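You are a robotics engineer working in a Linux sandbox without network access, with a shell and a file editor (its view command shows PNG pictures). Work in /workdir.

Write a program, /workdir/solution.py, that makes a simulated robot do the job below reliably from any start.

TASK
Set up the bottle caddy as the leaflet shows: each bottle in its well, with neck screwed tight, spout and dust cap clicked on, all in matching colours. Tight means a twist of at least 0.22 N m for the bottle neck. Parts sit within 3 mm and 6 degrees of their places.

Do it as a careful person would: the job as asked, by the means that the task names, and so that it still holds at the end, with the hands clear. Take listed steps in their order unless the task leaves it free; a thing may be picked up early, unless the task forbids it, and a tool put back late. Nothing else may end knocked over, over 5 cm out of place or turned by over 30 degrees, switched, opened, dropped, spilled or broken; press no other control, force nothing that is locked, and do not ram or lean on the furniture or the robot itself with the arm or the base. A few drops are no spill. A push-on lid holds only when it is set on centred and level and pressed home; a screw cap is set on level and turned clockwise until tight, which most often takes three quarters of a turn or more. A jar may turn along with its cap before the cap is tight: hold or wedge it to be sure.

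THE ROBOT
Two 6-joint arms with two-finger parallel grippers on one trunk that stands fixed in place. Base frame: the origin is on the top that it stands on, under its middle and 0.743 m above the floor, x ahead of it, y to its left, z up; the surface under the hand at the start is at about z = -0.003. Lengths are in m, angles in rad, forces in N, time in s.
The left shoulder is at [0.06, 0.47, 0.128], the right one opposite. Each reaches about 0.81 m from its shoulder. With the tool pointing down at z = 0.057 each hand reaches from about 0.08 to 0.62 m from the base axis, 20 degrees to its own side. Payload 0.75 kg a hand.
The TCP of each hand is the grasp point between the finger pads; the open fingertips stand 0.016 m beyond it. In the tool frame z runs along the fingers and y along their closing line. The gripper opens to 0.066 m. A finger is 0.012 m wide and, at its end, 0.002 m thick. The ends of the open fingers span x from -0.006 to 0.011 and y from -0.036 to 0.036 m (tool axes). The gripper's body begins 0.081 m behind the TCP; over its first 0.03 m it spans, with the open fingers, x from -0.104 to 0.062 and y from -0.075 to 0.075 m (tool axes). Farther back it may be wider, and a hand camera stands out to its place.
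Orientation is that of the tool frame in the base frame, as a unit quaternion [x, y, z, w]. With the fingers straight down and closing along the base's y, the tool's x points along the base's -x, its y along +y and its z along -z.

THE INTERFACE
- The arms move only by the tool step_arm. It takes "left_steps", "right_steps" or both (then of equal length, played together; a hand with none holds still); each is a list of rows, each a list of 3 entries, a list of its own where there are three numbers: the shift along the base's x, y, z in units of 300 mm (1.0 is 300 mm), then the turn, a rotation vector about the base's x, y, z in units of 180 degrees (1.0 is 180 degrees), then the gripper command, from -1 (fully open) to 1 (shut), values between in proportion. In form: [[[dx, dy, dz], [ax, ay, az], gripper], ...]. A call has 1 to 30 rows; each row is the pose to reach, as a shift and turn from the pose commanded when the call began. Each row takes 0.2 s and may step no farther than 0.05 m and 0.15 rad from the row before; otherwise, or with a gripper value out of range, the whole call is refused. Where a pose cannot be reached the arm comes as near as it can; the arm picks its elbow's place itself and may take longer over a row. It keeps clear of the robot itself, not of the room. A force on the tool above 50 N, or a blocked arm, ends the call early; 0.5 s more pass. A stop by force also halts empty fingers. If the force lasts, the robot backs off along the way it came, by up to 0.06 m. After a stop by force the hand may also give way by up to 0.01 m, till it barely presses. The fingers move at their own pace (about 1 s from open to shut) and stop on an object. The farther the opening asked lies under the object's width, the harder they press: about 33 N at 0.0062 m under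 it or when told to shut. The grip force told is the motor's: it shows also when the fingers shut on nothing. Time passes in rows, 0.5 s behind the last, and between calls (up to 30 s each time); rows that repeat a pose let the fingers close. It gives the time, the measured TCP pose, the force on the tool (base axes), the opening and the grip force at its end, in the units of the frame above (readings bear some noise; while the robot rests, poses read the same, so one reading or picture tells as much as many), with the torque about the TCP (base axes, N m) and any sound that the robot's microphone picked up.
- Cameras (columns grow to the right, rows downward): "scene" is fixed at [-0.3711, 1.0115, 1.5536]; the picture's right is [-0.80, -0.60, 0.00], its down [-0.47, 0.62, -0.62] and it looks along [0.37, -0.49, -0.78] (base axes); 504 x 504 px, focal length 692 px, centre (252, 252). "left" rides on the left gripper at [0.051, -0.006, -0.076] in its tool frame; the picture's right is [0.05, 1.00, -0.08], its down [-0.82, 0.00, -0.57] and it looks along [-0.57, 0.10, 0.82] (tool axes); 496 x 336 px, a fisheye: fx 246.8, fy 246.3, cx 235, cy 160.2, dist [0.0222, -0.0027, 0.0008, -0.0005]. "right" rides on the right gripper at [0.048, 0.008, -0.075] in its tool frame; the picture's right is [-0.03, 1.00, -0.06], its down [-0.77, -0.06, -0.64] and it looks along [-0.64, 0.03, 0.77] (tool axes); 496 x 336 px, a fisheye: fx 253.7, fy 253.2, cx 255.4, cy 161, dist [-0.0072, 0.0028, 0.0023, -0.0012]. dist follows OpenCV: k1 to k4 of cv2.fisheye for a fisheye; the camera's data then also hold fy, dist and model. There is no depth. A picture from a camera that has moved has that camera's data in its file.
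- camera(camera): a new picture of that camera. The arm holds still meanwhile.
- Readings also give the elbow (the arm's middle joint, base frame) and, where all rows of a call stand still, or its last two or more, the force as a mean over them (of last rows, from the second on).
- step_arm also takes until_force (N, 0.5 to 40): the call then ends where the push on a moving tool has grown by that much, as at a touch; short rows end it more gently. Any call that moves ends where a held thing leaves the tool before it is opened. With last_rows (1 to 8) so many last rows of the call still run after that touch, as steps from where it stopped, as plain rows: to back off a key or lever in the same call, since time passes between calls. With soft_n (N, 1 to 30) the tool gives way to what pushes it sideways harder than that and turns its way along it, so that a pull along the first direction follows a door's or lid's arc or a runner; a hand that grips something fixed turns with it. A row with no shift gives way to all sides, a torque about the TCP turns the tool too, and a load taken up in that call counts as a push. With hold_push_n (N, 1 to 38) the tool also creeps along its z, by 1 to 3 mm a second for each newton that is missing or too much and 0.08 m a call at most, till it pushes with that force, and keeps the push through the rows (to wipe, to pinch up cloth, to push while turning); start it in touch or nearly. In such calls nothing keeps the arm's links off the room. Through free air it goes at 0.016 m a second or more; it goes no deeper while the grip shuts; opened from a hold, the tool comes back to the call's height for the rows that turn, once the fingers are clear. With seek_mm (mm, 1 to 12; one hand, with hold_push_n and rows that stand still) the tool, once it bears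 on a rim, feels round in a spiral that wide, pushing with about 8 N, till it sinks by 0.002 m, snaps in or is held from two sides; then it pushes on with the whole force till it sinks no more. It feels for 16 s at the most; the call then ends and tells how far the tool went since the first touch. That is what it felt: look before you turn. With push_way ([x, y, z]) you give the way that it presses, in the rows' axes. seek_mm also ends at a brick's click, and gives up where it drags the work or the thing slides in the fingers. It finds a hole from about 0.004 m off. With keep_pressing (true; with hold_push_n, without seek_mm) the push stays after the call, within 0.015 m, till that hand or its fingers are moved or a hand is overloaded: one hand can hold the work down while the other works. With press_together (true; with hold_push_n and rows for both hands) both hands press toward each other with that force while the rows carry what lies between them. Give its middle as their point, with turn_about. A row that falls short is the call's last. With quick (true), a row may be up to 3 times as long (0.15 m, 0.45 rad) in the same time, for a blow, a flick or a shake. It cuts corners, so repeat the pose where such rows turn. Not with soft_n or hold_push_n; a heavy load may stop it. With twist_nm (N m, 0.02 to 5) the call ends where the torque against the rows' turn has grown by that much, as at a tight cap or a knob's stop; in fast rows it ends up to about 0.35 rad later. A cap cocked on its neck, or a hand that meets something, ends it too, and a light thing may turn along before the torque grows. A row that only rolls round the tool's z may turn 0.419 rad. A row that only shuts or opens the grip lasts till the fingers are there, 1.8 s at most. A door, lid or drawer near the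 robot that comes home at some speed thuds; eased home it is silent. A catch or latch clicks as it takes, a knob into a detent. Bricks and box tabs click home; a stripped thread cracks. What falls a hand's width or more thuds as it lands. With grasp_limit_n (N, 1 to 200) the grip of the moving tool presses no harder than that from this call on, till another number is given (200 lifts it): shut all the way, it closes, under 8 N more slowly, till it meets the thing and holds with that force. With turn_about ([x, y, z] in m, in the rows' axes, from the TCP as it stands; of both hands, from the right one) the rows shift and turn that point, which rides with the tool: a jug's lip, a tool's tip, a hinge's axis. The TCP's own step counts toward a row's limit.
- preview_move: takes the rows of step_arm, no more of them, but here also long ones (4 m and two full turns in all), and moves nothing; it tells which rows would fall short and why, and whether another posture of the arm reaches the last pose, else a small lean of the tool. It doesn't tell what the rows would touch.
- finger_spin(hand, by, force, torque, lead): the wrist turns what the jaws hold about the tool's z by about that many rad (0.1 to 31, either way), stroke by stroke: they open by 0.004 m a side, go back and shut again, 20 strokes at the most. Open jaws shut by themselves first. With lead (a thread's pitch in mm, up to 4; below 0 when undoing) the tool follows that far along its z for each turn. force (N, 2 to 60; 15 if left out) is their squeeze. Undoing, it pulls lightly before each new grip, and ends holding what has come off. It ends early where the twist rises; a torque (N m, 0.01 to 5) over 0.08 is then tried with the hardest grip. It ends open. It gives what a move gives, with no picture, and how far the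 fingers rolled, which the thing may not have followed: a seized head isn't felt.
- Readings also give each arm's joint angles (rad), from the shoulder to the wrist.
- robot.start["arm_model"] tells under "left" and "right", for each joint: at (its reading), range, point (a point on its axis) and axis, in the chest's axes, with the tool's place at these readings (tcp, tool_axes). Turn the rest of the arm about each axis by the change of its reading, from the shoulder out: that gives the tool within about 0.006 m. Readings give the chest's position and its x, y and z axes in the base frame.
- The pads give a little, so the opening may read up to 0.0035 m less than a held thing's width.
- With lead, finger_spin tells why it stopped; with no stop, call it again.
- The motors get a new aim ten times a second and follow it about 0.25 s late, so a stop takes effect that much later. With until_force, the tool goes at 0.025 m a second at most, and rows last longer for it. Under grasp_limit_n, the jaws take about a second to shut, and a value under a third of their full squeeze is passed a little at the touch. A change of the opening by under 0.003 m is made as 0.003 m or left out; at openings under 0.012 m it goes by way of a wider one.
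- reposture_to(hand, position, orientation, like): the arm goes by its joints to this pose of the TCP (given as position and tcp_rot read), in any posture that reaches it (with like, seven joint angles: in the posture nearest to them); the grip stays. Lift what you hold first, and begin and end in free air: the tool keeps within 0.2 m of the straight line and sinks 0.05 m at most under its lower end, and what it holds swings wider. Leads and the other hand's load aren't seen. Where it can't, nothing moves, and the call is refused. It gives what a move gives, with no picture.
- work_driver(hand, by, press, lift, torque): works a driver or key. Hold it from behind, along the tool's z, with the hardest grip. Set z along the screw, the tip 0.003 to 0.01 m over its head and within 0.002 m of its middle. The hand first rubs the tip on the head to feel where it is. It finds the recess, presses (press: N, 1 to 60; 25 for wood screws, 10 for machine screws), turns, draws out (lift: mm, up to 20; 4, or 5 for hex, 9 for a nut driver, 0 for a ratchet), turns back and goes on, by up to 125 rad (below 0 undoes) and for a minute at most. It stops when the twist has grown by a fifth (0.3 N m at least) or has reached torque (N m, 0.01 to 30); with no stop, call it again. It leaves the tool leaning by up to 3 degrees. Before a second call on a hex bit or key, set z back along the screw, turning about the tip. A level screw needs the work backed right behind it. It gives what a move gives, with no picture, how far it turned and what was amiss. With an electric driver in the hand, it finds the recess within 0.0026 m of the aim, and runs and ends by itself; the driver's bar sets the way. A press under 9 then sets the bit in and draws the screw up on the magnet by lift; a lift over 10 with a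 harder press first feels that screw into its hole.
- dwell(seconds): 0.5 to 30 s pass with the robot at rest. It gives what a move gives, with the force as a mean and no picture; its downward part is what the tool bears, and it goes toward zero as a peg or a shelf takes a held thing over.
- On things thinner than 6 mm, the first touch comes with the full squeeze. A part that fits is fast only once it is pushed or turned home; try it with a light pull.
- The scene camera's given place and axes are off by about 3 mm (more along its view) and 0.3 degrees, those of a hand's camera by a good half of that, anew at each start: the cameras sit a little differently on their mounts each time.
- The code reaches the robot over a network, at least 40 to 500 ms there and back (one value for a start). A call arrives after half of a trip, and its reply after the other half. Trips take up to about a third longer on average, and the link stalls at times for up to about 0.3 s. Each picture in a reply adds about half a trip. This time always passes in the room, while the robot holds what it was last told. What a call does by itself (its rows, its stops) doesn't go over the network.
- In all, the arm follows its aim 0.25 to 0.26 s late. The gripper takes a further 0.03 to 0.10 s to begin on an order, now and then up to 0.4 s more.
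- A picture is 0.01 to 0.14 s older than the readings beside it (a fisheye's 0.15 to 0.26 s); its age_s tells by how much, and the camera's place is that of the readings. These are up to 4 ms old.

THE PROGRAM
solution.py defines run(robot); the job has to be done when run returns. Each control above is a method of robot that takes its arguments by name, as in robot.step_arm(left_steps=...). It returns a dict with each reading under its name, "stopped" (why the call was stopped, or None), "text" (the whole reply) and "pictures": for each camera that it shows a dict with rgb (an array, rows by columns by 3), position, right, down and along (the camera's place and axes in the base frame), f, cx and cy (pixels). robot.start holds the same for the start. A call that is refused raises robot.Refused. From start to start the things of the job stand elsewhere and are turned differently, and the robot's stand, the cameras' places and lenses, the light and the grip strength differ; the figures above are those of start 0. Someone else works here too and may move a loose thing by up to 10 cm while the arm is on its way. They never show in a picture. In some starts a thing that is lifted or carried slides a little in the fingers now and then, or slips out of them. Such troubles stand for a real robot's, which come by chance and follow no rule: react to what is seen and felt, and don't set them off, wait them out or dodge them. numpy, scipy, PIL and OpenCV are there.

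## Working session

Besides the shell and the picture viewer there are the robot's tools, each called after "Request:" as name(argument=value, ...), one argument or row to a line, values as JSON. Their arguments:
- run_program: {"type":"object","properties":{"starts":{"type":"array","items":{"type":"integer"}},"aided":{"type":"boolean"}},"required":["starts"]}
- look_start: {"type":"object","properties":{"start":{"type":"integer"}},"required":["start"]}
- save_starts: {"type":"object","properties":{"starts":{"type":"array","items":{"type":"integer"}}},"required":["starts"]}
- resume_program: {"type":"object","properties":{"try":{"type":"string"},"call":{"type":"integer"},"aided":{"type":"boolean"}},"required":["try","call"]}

Start 0 reads:
clock: 0.0
left_position: [0.3878, 0.626, 0.2053]
left_tcp_rot: [-0.002, 1.0, -0.005, -0.013]
left_force: [0.3, 0.9, 0.1]
left_moment: [-0.03, 0.0, 0.01]
left_gripper_width: 0.0659
left_grasp_force: 0.1
left_joint angles: [-0.443, 0.033, 0.0, 1.607, -0.002, 1.531, -0.442]
left_elbow: [0.1229, 0.5002, 0.426]
right_position: [0.2751, -0.2228, 0.3132]
right_tcp_rot: [0.0, 1.0, -0.006, -0.004]
right_force: [0.5, -0.1, 0.8]
right_moment: [-0.01, 0.01, 0.0]
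right_gripper_width: 0.0659
right_grasp_force: 0.1
right_joint angles: [0.855, -0.058, 0.0, 1.351, 0.0, 1.862, 0.853]
right_elbow: [0.0879, -0.438, 0.4309]
chest position: [0.0001, -0.0001, 0.1282]
chest axes: [[1.0, -0.0002, 0.0], [0.0002, 1.0, 0.0], [0.0, 0.0, 1.0]]
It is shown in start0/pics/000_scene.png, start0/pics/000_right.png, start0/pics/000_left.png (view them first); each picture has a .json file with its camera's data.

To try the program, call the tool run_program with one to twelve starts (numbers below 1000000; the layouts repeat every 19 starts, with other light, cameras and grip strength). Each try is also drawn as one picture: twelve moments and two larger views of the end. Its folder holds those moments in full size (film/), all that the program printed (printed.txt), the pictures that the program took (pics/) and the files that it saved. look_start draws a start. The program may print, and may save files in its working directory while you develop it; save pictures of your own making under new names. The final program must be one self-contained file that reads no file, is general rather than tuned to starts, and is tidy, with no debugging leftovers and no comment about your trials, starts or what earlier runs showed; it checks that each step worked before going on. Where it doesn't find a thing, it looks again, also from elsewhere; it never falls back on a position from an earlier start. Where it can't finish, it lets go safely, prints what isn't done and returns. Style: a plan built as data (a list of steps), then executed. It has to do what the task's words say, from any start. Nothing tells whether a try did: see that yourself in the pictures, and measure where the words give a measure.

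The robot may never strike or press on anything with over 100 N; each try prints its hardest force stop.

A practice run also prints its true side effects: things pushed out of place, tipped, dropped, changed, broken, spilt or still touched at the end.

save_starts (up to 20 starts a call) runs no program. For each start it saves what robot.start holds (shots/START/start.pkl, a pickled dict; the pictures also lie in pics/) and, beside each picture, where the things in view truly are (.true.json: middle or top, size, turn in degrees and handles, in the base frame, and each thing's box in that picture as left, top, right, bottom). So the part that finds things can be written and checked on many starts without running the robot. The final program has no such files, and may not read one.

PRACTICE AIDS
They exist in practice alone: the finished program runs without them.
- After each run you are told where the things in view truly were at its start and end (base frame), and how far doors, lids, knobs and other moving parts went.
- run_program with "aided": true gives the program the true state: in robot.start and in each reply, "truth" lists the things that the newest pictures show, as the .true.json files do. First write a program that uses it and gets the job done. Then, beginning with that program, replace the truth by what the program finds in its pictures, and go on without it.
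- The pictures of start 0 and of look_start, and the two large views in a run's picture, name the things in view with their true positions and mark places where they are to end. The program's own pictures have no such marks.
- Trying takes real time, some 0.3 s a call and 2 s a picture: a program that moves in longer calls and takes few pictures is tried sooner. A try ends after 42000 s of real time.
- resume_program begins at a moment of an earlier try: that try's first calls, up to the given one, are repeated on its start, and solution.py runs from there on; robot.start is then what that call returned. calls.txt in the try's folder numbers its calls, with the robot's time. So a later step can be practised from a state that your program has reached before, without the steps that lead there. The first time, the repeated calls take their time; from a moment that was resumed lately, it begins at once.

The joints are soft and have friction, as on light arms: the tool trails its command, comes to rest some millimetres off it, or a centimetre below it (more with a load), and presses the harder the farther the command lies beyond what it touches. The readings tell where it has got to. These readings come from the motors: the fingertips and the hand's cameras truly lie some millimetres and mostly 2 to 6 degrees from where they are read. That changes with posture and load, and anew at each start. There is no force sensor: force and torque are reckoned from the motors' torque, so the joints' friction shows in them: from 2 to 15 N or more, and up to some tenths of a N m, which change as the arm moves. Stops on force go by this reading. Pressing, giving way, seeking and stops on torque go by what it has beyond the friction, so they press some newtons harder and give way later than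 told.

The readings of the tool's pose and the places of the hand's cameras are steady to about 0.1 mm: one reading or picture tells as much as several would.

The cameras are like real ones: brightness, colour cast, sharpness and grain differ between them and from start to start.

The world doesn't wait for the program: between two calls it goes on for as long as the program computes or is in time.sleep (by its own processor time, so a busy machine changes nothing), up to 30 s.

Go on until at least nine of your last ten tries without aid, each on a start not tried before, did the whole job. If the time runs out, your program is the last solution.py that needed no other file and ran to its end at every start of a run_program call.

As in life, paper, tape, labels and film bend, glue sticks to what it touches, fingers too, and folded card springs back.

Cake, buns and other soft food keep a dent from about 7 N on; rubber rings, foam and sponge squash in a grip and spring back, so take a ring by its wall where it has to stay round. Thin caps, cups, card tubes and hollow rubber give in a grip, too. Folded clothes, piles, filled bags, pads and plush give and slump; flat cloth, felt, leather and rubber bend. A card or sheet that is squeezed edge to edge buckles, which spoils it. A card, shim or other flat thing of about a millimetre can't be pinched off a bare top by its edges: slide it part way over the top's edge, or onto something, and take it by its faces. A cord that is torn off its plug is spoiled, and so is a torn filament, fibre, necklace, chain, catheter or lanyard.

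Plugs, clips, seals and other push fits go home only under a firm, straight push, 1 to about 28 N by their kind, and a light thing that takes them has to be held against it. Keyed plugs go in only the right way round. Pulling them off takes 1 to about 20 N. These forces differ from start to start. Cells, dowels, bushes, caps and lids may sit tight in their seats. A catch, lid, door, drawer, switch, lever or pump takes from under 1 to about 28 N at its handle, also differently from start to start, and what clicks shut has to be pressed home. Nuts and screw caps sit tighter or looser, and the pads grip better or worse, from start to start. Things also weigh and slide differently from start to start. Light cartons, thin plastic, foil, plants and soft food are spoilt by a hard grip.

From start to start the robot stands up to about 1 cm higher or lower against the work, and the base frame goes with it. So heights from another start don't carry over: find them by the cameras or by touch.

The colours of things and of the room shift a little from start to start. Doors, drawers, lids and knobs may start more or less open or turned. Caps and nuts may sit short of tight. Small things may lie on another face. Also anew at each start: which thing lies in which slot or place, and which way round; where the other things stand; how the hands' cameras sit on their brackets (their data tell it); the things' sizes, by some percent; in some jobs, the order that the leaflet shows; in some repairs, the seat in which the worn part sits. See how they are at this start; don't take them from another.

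```bash
cd /workdir; ls -laR . | head -50; for f in start0/pics/*.json; do echo $f; cat $f; echo; done; nproc; free -g; python3 -c "import cv2,scipy,numpy;print(cv2.__version__,scipy.__version__,numpy.__version__)"; pip list 2>/dev/null
```

```text
.:
total 16
drwxr-xr-x  4 agent agent 4096 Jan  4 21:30 .
drwxr-xr-x 22 root  root  4096 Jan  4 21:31 ..
drwxr-xr-x  2 agent agent 4096 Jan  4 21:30 pics
drwxr-xr-x  3 agent agent 4096 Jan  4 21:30 start0

./pics:
total 8
drwxr-xr-x 2 agent agent 4096 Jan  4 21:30 .
drwxr-xr-x 4 agent agent 4096 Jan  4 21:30 ..

./start0:
total 12
drwxr-xr-x 3 agent agent 4096 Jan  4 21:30 .
drwxr-xr-x 4 agent agent 4096 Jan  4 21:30 ..
drwxr-xr-x 2 agent agent 4096 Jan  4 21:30 pics

./start0/pics:
total 860
drwxr-xr-x 2 agent agent   4096 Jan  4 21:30 .
drwxr-xr-x 3 agent agent   4096 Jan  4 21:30 ..
-rw-r--r-- 1 agent agent    271 Jan  1  1970 000_left.json
-rw-r--r-- 1 agent agent 261777 Jan  1  1970 000_left.png
-rw-r--r-- 1 agent agent    274 Jan  1  1970 000_right.json
-rw-r--r-- 1 agent agent 221789 Jan  1  1970 000_right.png
-rw-r--r-- 1 agent agent    198 Jan  1  1970 000_scene.json
-rw-r--r-- 1 agent agent 372431 Jan  1  1970 000_scene.png
start0/pics/000_left.json
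{"position": [0.3391, 0.6201, 0.2815], "right": [-0.0556, 0.996, 0.0697], "down": [0.8341, 0.008, 0.5516], "along": [0.5488, 0.0888, -0.8312], "f": 246.8, "cx": 235.0, "cy": 160.2, "fy": 246.3, "dist": [0.0222, -0.0027, 0.0008, -0.0005], "model": "fisheye", "age_s": 0.2}
start0/pics/000_right.json
{"position": [0.2275, -0.2132, 0.3882], "right": [0.0317, 0.9982, 0.052], "down": [0.774, -0.0575, 0.6307], "along": [0.6325, 0.0204, -0.7744], "f": 253.7, "cx": 255.4, "cy": 161.0, "fy": 253.2, "dist": [-0.0072, 0.0028, 0.0023, -0.0012], "model": "fisheye", "age_s": 0.222}
start0/pics/000_scene.json
{"position": [-0.3711, 1.0115, 1.5536], "right": [-0.7973, -0.6036, 0.0], "down": [-0.4732, 0.625, -0.6208], "along": [0.3748, -0.495, -0.7839], "f": 692.4, "cx": 252.0, "cy": 252.0, "age_s": 0.044}
2
               total        used        free      shared  buff/cache   available
Mem:               3           0           3           0           0           3
Swap:              0           0           0
4.12.0 1.16.1 2.3.5
```

View /workdir/start0/pics/000_scene.png

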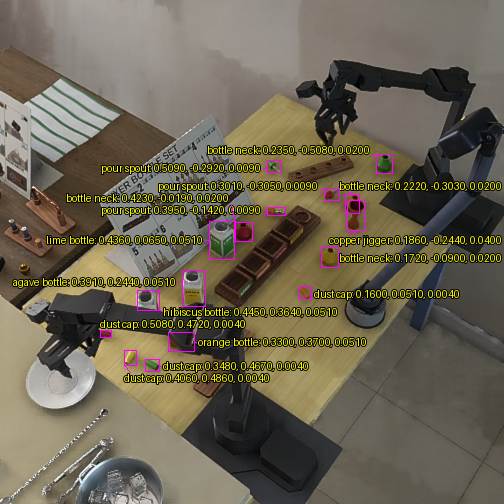

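View /workdir/start0/pics/000_right.png

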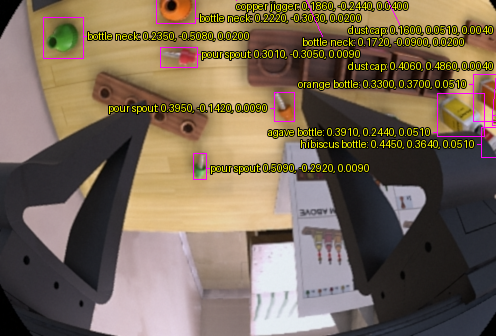

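View /workdir/start0/pics/000_left.png

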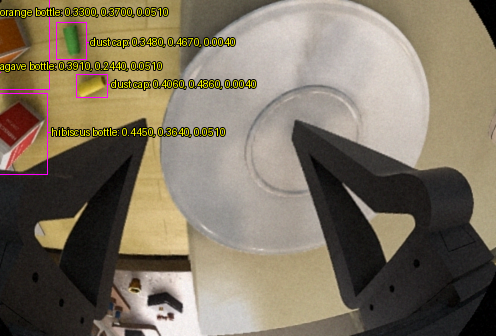

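Request:
save_starts(
  starts=[0,1,2,3,4,5,6,7,8,9,10,11,12,13,14,15,16,17,18],
)

```text
shots/0: start.pkl, pics/000_scene.true.json, pics/000_right.true.json, pics/000_left.true.json
shots/1: start.pkl, pics/000_scene.true.json, pics/000_right.true.json, pics/000_left.true.json
shots/2: start.pkl, pics/000_scene.true.json, pics/000_right.true.json, pics/000_left.true.json
shots/3: start.pkl, pics/000_scene.true.json, pics/000_right.true.json, pics/000_left.true.json
shots/4: start.pkl, pics/000_scene.true.json, pics/000_right.true.json, pics/000_left.true.json
shots/5: start.pkl, pics/000_scene.true.json, pics/000_right.true.json, pics/000_left.true.json
shots/6: start.pkl, pics/000_scene.true.json, pics/000_right.true.json, pics/000_left.true.json
shots/7: start.pkl, pics/000_scene.true.json, pics/000_right.true.json, pics/000_left.true.json
shots/8: start.pkl, pics/000_scene.true.json, pics/000_right.true.json, pics/000_left.true.json
shots/9: start.pkl, pics/000_scene.true.json, pics/000_right.true.json, pics/000_left.true.json
shots/10: start.pkl, pics/000_scene.true.json, pics/000_right.true.json, pics/000_left.true.json
shots/11: start.pkl, pics/000_scene.true.json, pics/000_right.true.json, pics/000_left.true.json
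shots/12: start.pkl, pics/000_scene.true.json, pics/000_right.true.json, pics/000_left.true.json
shots/13: start.pkl, pics/000_scene.true.json, pics/000_right.true.json, pics/000_left.true.json
shots/14: start.pkl, pics/000_scene.true.json, pics/000_right.true.json, pics/000_left.true.json
shots/15: start.pkl, pics/000_scene.true.json, pics/000_right.true.json, pics/000_left.true.json
shots/16: start.pkl, pics/000_scene.true.json, pics/000_right.true.json, pics/000_left.true.json
shots/17: start.pkl, pics/000_scene.true.json, pics/000_right.true.json, pics/000_left.true.json
shots/18: start.pkl, pics/000_scene.true.json, pics/000_right.true.json, pics/000_left.true.json
```

```bash
cd /workdir; ls shots/0 shots/0/pics; cat shots/0/pics/000_scene.true.json; echo; python3 -c "
import pickle
s=pickle.load(open('shots/0/start.pkl','rb'))
for k,v in s.items():
    if k=='pictures':
        for c,p in v.items(): print(c,{a:(b if a!='rgb' else b.shape) for a,b in p.items()})
    else: print(k,':',v)
"
```

```text
shots/0:
pics
start.pkl

shots/0/pics:
000_left.json
000_left.png
000_left.true.json
000_right.json
000_right.png
000_right.true.json
000_scene.json
000_scene.png
000_scene.true.json
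{"time_s": 0.0, "things": [{"name": "lime bottle", "centre": [0.436, 0.065, 0.051], "size": [0.049, 0.049, 0.108], "yaw": 85.0, "tilt": 0, "foot_top_z": [-0.003, 0.105], "box": [209, 221, 234, 259]}, {"name": "orange bottle", "centre": [0.33, 0.37, 0.051], "size": [0.049, 0.049, 0.108], "yaw": -161.0, "tilt": 0, "foot_top_z": [-0.003, 0.105], "box": [168, 332, 194, 351]}, {"name": "hibiscus bottle", "centre": [0.445, 0.364, 0.051], "size": [0.049, 0.049, 0.108], "yaw": -136.0, "tilt": 0, "foot_top_z": [-0.003, 0.105], "box": [137, 290, 159, 310]}, {"name": "agave bottle", "centre": [0.391, 0.244, 0.051], "size": [0.049, 0.049, 0.108], "yaw": -57.0, "tilt": 0, "foot_top_z": [-0.003, 0.105], "box": [182, 270, 205, 306]}, {"name": "copper jigger", "centre": [0.186, -0.244, 0.04], "size": [0.043, 0.043, 0.087], "yaw": 82.0, "tilt": 0, "foot_top_z": [-0.003, 0.084], "box": [347, 200, 364, 230]}, {"name": "bottle neck", "centre": [0.235, -0.508, 0.02], "size": [0.049, 0.049, 0.047], "yaw": 48.0, "tilt": 0, "foot_top_z": [-0.003, 0.043], "box": [376, 154, 392, 173]}, {"name": "pour spout", "centre": [0.509, -0.292, 0.009], "size": [0.024, 0.024, 0.055], "yaw": -11.0, "tilt": 90, "foot_top_z": [-0.003, 0.021], "box": [267, 160, 280, 172]}, {"name": "dust cap", "centre": [0.348, 0.467, 0.004], "size": [0.017, 0.017, 0.034], "yaw": 94.0, "tilt": 91, "foot_top_z": [-0.007, 0.016], "box": [145, 359, 159, 371]}, {"name": "bottle neck", "centre": [0.222, -0.303, 0.02], "size": [0.049, 0.049, 0.047], "yaw": -142.0, "tilt": 0, "foot_top_z": [-0.003, 0.043], "box": [345, 194, 359, 213]}, {"name": "pour spout", "centre": [0.395, -0.142, 0.009], "size": [0.024, 0.024, 0.055], "yaw": 1.0, "tilt": 90, "foot_top_z": [-0.003, 0.021], "box": [267, 207, 285, 215]}, {"name": "dust cap", "centre":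 [0.16, 0.051, 0.004], "size": [0.017, 0.017, 0.034], "yaw": -116.0, "tilt": 91, "foot_top_z": [-0.007, 0.016], "box": [299, 286, 310, 299]}, {"name": "bottle neck", "centre": [0.423, -0.019, 0.02], "size": [0.049, 0.049, 0.047], "yaw": 168.0, "tilt": 0, "foot_top_z": [-0.003, 0.043], "box": [235, 222, 252, 241]}, {"name": "pour spout", "centre": [0.301, -0.305, 0.009], "size": [0.024, 0.024, 0.055], "yaw": -14.0, "tilt": 90, "foot_top_z": [-0.005, 0.022], "box": [324, 188, 339, 200]}, {"name": "dust cap", "centre": [0.508, 0.472, 0.004], "size": [0.017, 0.017, 0.034], "yaw": 119.0, "tilt": 91, "foot_top_z": [-0.007, 0.016], "box": [100, 330, 111, 337]}, {"name": "bottle neck", "centre": [0.172, -0.09, 0.02], "size": [0.049, 0.049, 0.047], "yaw": -154.0, "tilt": 0, "foot_top_z": [-0.003, 0.043], "box": [321, 247, 338, 267]}, {"name": "dust cap", "centre": [0.406, 0.486, 0.004], "size": [0.017, 0.017, 0.034], "yaw": -166.0, "tilt": 91, "foot_top_z": [-0.007, 0.016], "box": [124, 350, 136, 365]}]}
stopped : None
text : clock: 0.0
left_position: [0.3878, 0.626, 0.2053]
left_tcp_rot: [-0.002, 1.0, -0.005, -0.013]
left_force: [0.3, 0.9, 0.1]
left_moment: [-0.03, 0.0, 0.01]
left_gripper_width: 0.0659
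left_grasp_force: 0.1
left_joint angles: [-0.443, 0.033, 0.0, 1.607, -0.002, 1.531, -0.442]
left_elbow: [0.1229, 0.5002, 0.426]
right_position: [0.2751, -0.2228, 0.3132]
right_tcp_rot: [0.0, 1.0, -0.006, -0.004]
right_force: [0.5, -0.1, 0.8]
right_moment: [-0.01, 0.01, 0.0]
right_gripper_width: 0.0659
right_grasp_force: 0.1
right_joint angles: [0.855, -0.058, 0.0, 1.351, 0.0, 1.862, 0.853]
right_elbow: [0.0879, -0.438, 0.4309]
chest position: [0.0001, -0.0001, 0.1282]
chest axes: [[1.0, -0.0002, 0.0], [0.0002, 1.0, 0.0], [0.0, 0.0, 1.0]]
clock : 0.0
left_position : [0.3878, 0.626, 0.2053]
left_tcp_rot : [-0.002, 1.0, -0.005, -0.013]
left_force : [0.3, 0.9, 0.1]
left_moment : [-0.03, 0.0, 0.01]
left_gripper_width : 0.0659
left_grasp_force : 0.1
left_joint angles : [-0.443, 0.033, 0.0, 1.607, -0.002, 1.531, -0.442]
left_elbow : [0.1229, 0.5002, 0.426]
right_position : [0.2751, -0.2228, 0.3132]
right_tcp_rot : [0.0, 1.0, -0.006, -0.004]
right_force : [0.5, -0.1, 0.8]
right_moment : [-0.01, 0.01, 0.0]
right_gripper_width : 0.0659
right_grasp_force : 0.1
right_joint angles : [0.855, -0.058, 0.0, 1.351, 0.0, 1.862, 0.853]
right_elbow : [0.0879, -0.438, 0.4309]
chest position : [0.0001, -0.0001, 0.1282]
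chest axes : [[1.0, -0.0002, 0.0], [0.0002, 1.0, 0.0], [0.0, 0.0, 1.0]]
scene {'position': array([-0.3711,  1.0115,  1.5536]), 'right': array([-0.7973, -0.6036,  0.    ]), 'down': array([-0.4732,  0.625 , -0.6208]), 'along': array([ 0.3748, -0.495 , -0.7839]), 'f': 692.4, 'cx': 252.0, 'cy': 252.0, 'age_s': 0.044, 'rgb': (504, 504, 3)}
right {'position': array([ 0.2275, -0.2132,  0.3882]), 'right': array([0.0317, 0.9982, 0.052 ]), 'down': array([ 0.774 , -0.0575,  0.6307]), 'along': array([ 0.6325,  0.0204, -0.7744]), 'f': 253.7, 'cx': 255.4, 'cy': 161.0, 'fy': 253.2, 'dist': array([-0.0072,  0.0028,  0.0023, -0.0012]), 'model': 'fisheye', 'age_s': 0.222, 'rgb': (336, 496, 3)}
left {'position': array([0.3391, 0.6201, 0.2815]), 'right': array([-0.0556,  0.996 ,  0.0697]), 'down': array([0.8341, 0.008 , 0.5516]), 'along': array([ 0.5488,  0.0888, -0.8312]), 'f': 246.8, 'cx': 235.0, 'cy': 160.2, 'fy': 246.3, 'dist': array([ 0.0222, -0.0027,  0.0008, -0.0005]), 'model': 'fisheye', 'age_s': 0.2, 'rgb': (336, 496, 3)}
arm_model : {'left': {'at': [-0.44419, 0.03299, 0.0, 1.60762, -0.00175, 1.53048, -0.44157], 'range': [[-3.05433, 3.05433], [-1.81514, 1.22173], [0.0, 0.0], [0.03491, 3.10669], [-3.05433, 3.05433], [-1.8326, 2.19911], [-3.05433, 3.05433]], 'point': [[0.06, 0.47, -0.048], [0.06, 0.47, 0.0], [0.06, 0.47, 0.0], [0.1227, 0.4998, 0.2979], [0.3029, 0.5856, 0.2839], [0.3929, 0.6284, 0.2769], [0.3901, 0.6272, 0.1722]], 'axis': [[0.0, 0.0, -1.0], [-0.4297, 0.903, 0.0], [0.0, 0.0, 0.0], [-0.4297, 0.903, 0.0], [-0.9008, -0.4286, 0.0699], [-0.4295, 0.903, 0.0017], [0.0275, 0.0112, 0.9996]], 'slides': [False, False, False, False, False, False, False], 'tcp': [0.3875, 0.6262, 0.0773], 'tool_axes': [[-0.9996, -0.0031, 0.0267], [-0.0034, 0.9999, -0.0111], [-0.0267, -0.0112, -0.9996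]]}, 'right': {'at': [0.85486, -0.05794, 0.0, 1.35158, -0.00035, 1.86279, 0.85347], 'range': [[-3.05433, 3.05433], [-1.81514, 1.22173], [0.0, 0.0], [0.03491, 3.10669], [-3.05433, 3.05433], [-1.8326, 2.19911], [-3.05433, 3.05433]], 'point': [[0.06, -0.47, -0.048], [0.06, -0.47, 0.0], [0.06, -0.47, 0.0], [0.0876, -0.4382, 0.303], [0.2139, -0.2931, 0.3577], [0.277, -0.2205, 0.385], [0.276, -0.2217, 0.2803]], 'axis': [[0.0, 0.0, 1.0], [-0.7545, 0.6563, 0.0], [0.0, 0.0, 0.0], [-0.7545, 0.6563, 0.0], [0.6313, 0.7257, 0.2735], [-0.7544, 0.6564, -0.0003], [-0.0096, -0.0115, -0.9999]], 'slides': [False, False, False, False, False, False, False], 'tcp': [0.2752, -0.2228, 0.1853], 'tool_axes': [[-1.0, -0.0005, 0.0089], [-0.0006, 0.9999, -0.0115], [-0.0088, -0.0115, -0.9999]]}}
```

```bash
cd /workdir; mkdir -p v; cat > lib0.py <<'E'
import pickle,json,numpy as np,cv2
def load(n): return pickle.load(open(f'/workdir/shots/{n}/start.pkl','rb'))
def save(name,im,s=1):
    if s!=1: im=cv2.resize(im,None,fx=s,fy=s,interpolation=cv2.INTER_CUBIC)
    cv2.imwrite(f'/workdir/v/{name}.png',im[...,::-1] if im.ndim==3 else im)
E
python3 -c "
from lib0 import *
s=load(0)
save('a',s['pictures']['scene']['rgb'][80:420,60:440],4)
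save('b',s['pictures']['right']['rgb'],3)
"
```

```text
(no output)
```

View /workdir/v/a.png

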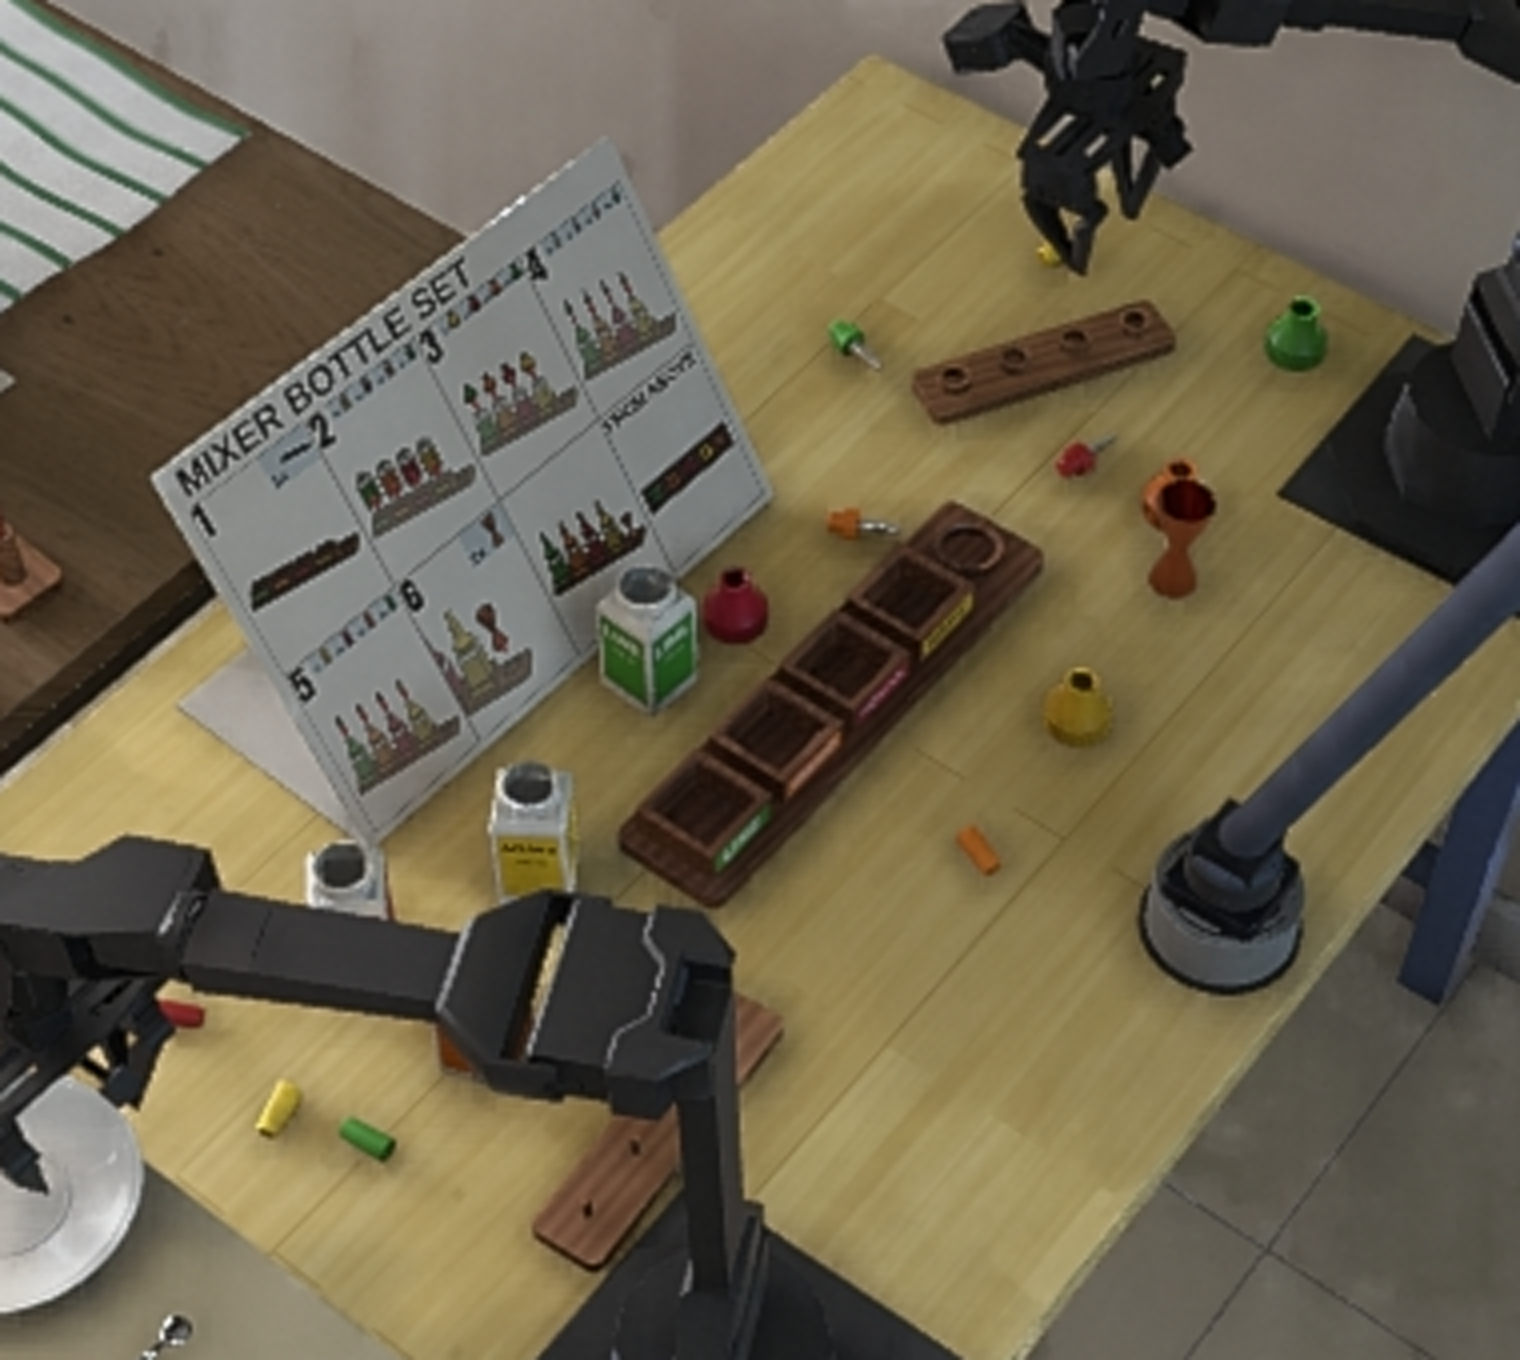

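View /workdir/v/b.png

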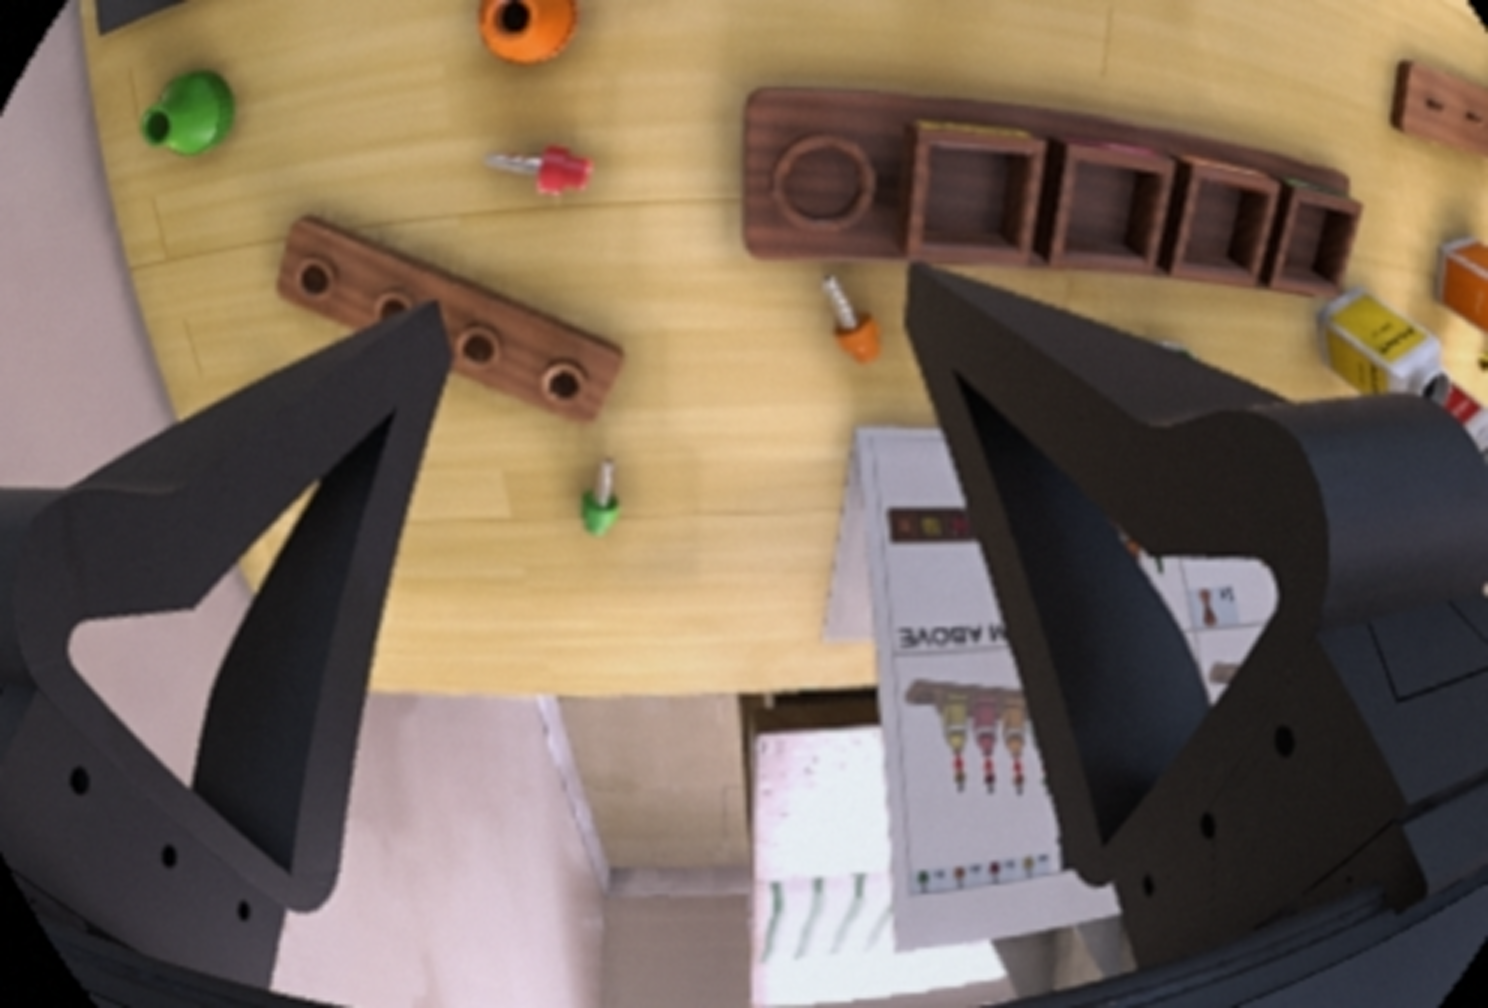

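```bash
cd /workdir; python3 -c "
from lib0 import *
for k,r in enumerate([range(1,7),range(7,13),range(13,19)]):
    ims=[load(i)['pictures']['scene']['rgb'] for i in r]
    save(f'm{k}',np.vstack([np.hstack(ims[:3]),np.hstack(ims[3:])]),1.3)
for i in range(19):
    s=load(i);p=s['pictures']['scene'];print(i,p['position'],p['along'],p['f'],p['rgb'].shape,s['left_position'],s['right_position'],s['chest position'])
"
```

```text
0 [-0.3711  1.0115  1.5536] [ 0.3748 -0.495  -0.7839] 692.4 (504, 504, 3) [0.3878, 0.626, 0.2053] [0.2751, -0.2228, 0.3132] [0.0001, -0.0001, 0.1282]
1 [-0.1418  0.7827  1.1721] [ 0.3339 -0.557  -0.7605] 625.5 (504, 504, 3) [0.3964, 0.4696, 0.2814] [0.3106, -0.3186, 0.287] [-0.0, 0.0, 0.128]
2 [-0.1953 -0.157   1.4789] [ 0.3041  0.134  -0.9432] 512.3 (504, 504, 3) [0.3468, 0.0578, 0.2107] [0.3474, -0.2301, 0.239] [-0.0003, 0.0001, 0.1278]
3 [0.0312 0.4959 0.9743] [ 0.2401 -0.4811 -0.8432] 510.9 (504, 504, 3) [0.3949, 0.4694, 0.2029] [0.2872, -0.3044, 0.3258] [-0.0001, -0.0001, 0.128]
4 [-0.5091  1.0987  1.2668] [ 0.4907 -0.5786 -0.6515] 692.4 (504, 504, 3) [0.288, -0.0014, 0.2159] [0.308, -0.2827, 0.2978] [-0.0001, -0.0001, 0.1279]
5 [-0.1055  0.8808  1.2556] [ 0.2729 -0.574  -0.772 ] 692.4 (504, 504, 3) [0.3491, 0.0494, 0.2155] [0.3846, -0.2846, 0.2163] [-0.0, -0.0001, 0.1281]
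6 [0.0766 0.8248 0.6754] [ 0.2497 -0.7681 -0.5896] 521.2 (504, 504, 3) [0.2886, 0.0026, 0.2144] [0.3744, -0.3944, 0.2833] [0.0001, 0.0002, 0.128]
7 [-0.4947  1.641   1.5523] [ 0.3417 -0.7025 -0.6243] 692.4 (504, 504, 3) [0.3946, 0.4692, 0.2025] [0.2791, -0.3602, 0.3075] [0.0002, 0.0001, 0.1278]
8 [0.0042 0.7486 0.7247] [ 0.2647 -0.7371 -0.6219] 510.7 (504, 504, 3) [0.2882, 0.0088, 0.2082] [0.3012, -0.3669, 0.2954] [-0.0, 0.0, 0.1281]
9 [-0.5453  0.9714  1.4182] [ 0.4794 -0.5196 -0.7072] 692.4 (504, 504, 3) [0.2874, 0.012, 0.23] [0.3115, -0.3148, 0.2496] [-0.0001, -0.0001, 0.1279]
10 [-0.1849  0.8844  1.1313] [ 0.339  -0.5892 -0.7334] 661.9 (504, 504, 3) [0.3263, 0.1333, 0.2104] [0.3954, -0.4696, 0.2078] [0.0, -0.0, 0.1281]
11 [-0.8486  1.0965  0.7498] [ 0.6944 -0.6229 -0.3603] 692.4 (504, 504, 3) [0.3407, 0.0925, 0.2412] [0.3463, -0.2333, 0.2555] [-0.0001, -0.0001, 0.1279]
12 [-0.1042  0.0045  0.6422] [ 0.3612  0.0293 -0.932 ] 199.3 (504, 504, 3) [0.3508, 0.0319, 0.213] [0.3069, -0.1746, 0.2901] [-0.0001, -0.0001, 0.1279]
13 [-0.3391  0.8024  1.0279] [ 0.4716 -0.5835 -0.6611] 640.2 (504, 504, 3) [0.3491, 0.0425, 0.2085] [0.3287, -0.3328, 0.2946] [-0.0001, 0.0001, 0.1281]
14 [-0.5224  0.8538  0.9194] [ 0.5785 -0.5991 -0.5536] 556.3 (504, 504, 3) [0.3405, 0.0879, 0.2113] [0.284, -0.2107, 0.3023] [-0.0001, -0.0, 0.1281]
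15 [-0.3425  0.6511  1.2557] [ 0.4394 -0.3757 -0.8159] 624.5 (504, 504, 3) [0.3478, 0.0548, 0.2114] [0.2702, -0.2286, 0.3151] [-0.0, -0.0001, 0.128]
16 [-0.3943  0.9804  1.4935] [ 0.391  -0.5132 -0.764 ] 692.4 (504, 504, 3) [0.2888, -0.0085, 0.2134] [0.3454, -0.436, 0.2918] [-0.0, -0.0001, 0.1279]
17 [-0.5173  1.3412  1.0282] [ 0.4476 -0.7347 -0.5098] 692.4 (504, 504, 3) [0.3416, 0.0824, 0.2135] [0.3382, -0.245, 0.2752] [0.0, -0.0002, 0.1279]
18 [-0.3305  0.9198  1.5795] [ 0.3529 -0.4961 -0.7933] 692.4 (504, 504, 3) [0.2873, 0.0212, 0.2174] [0.3216, -0.2667, 0.2923] [0.0, 0.0001, 0.1281]
```

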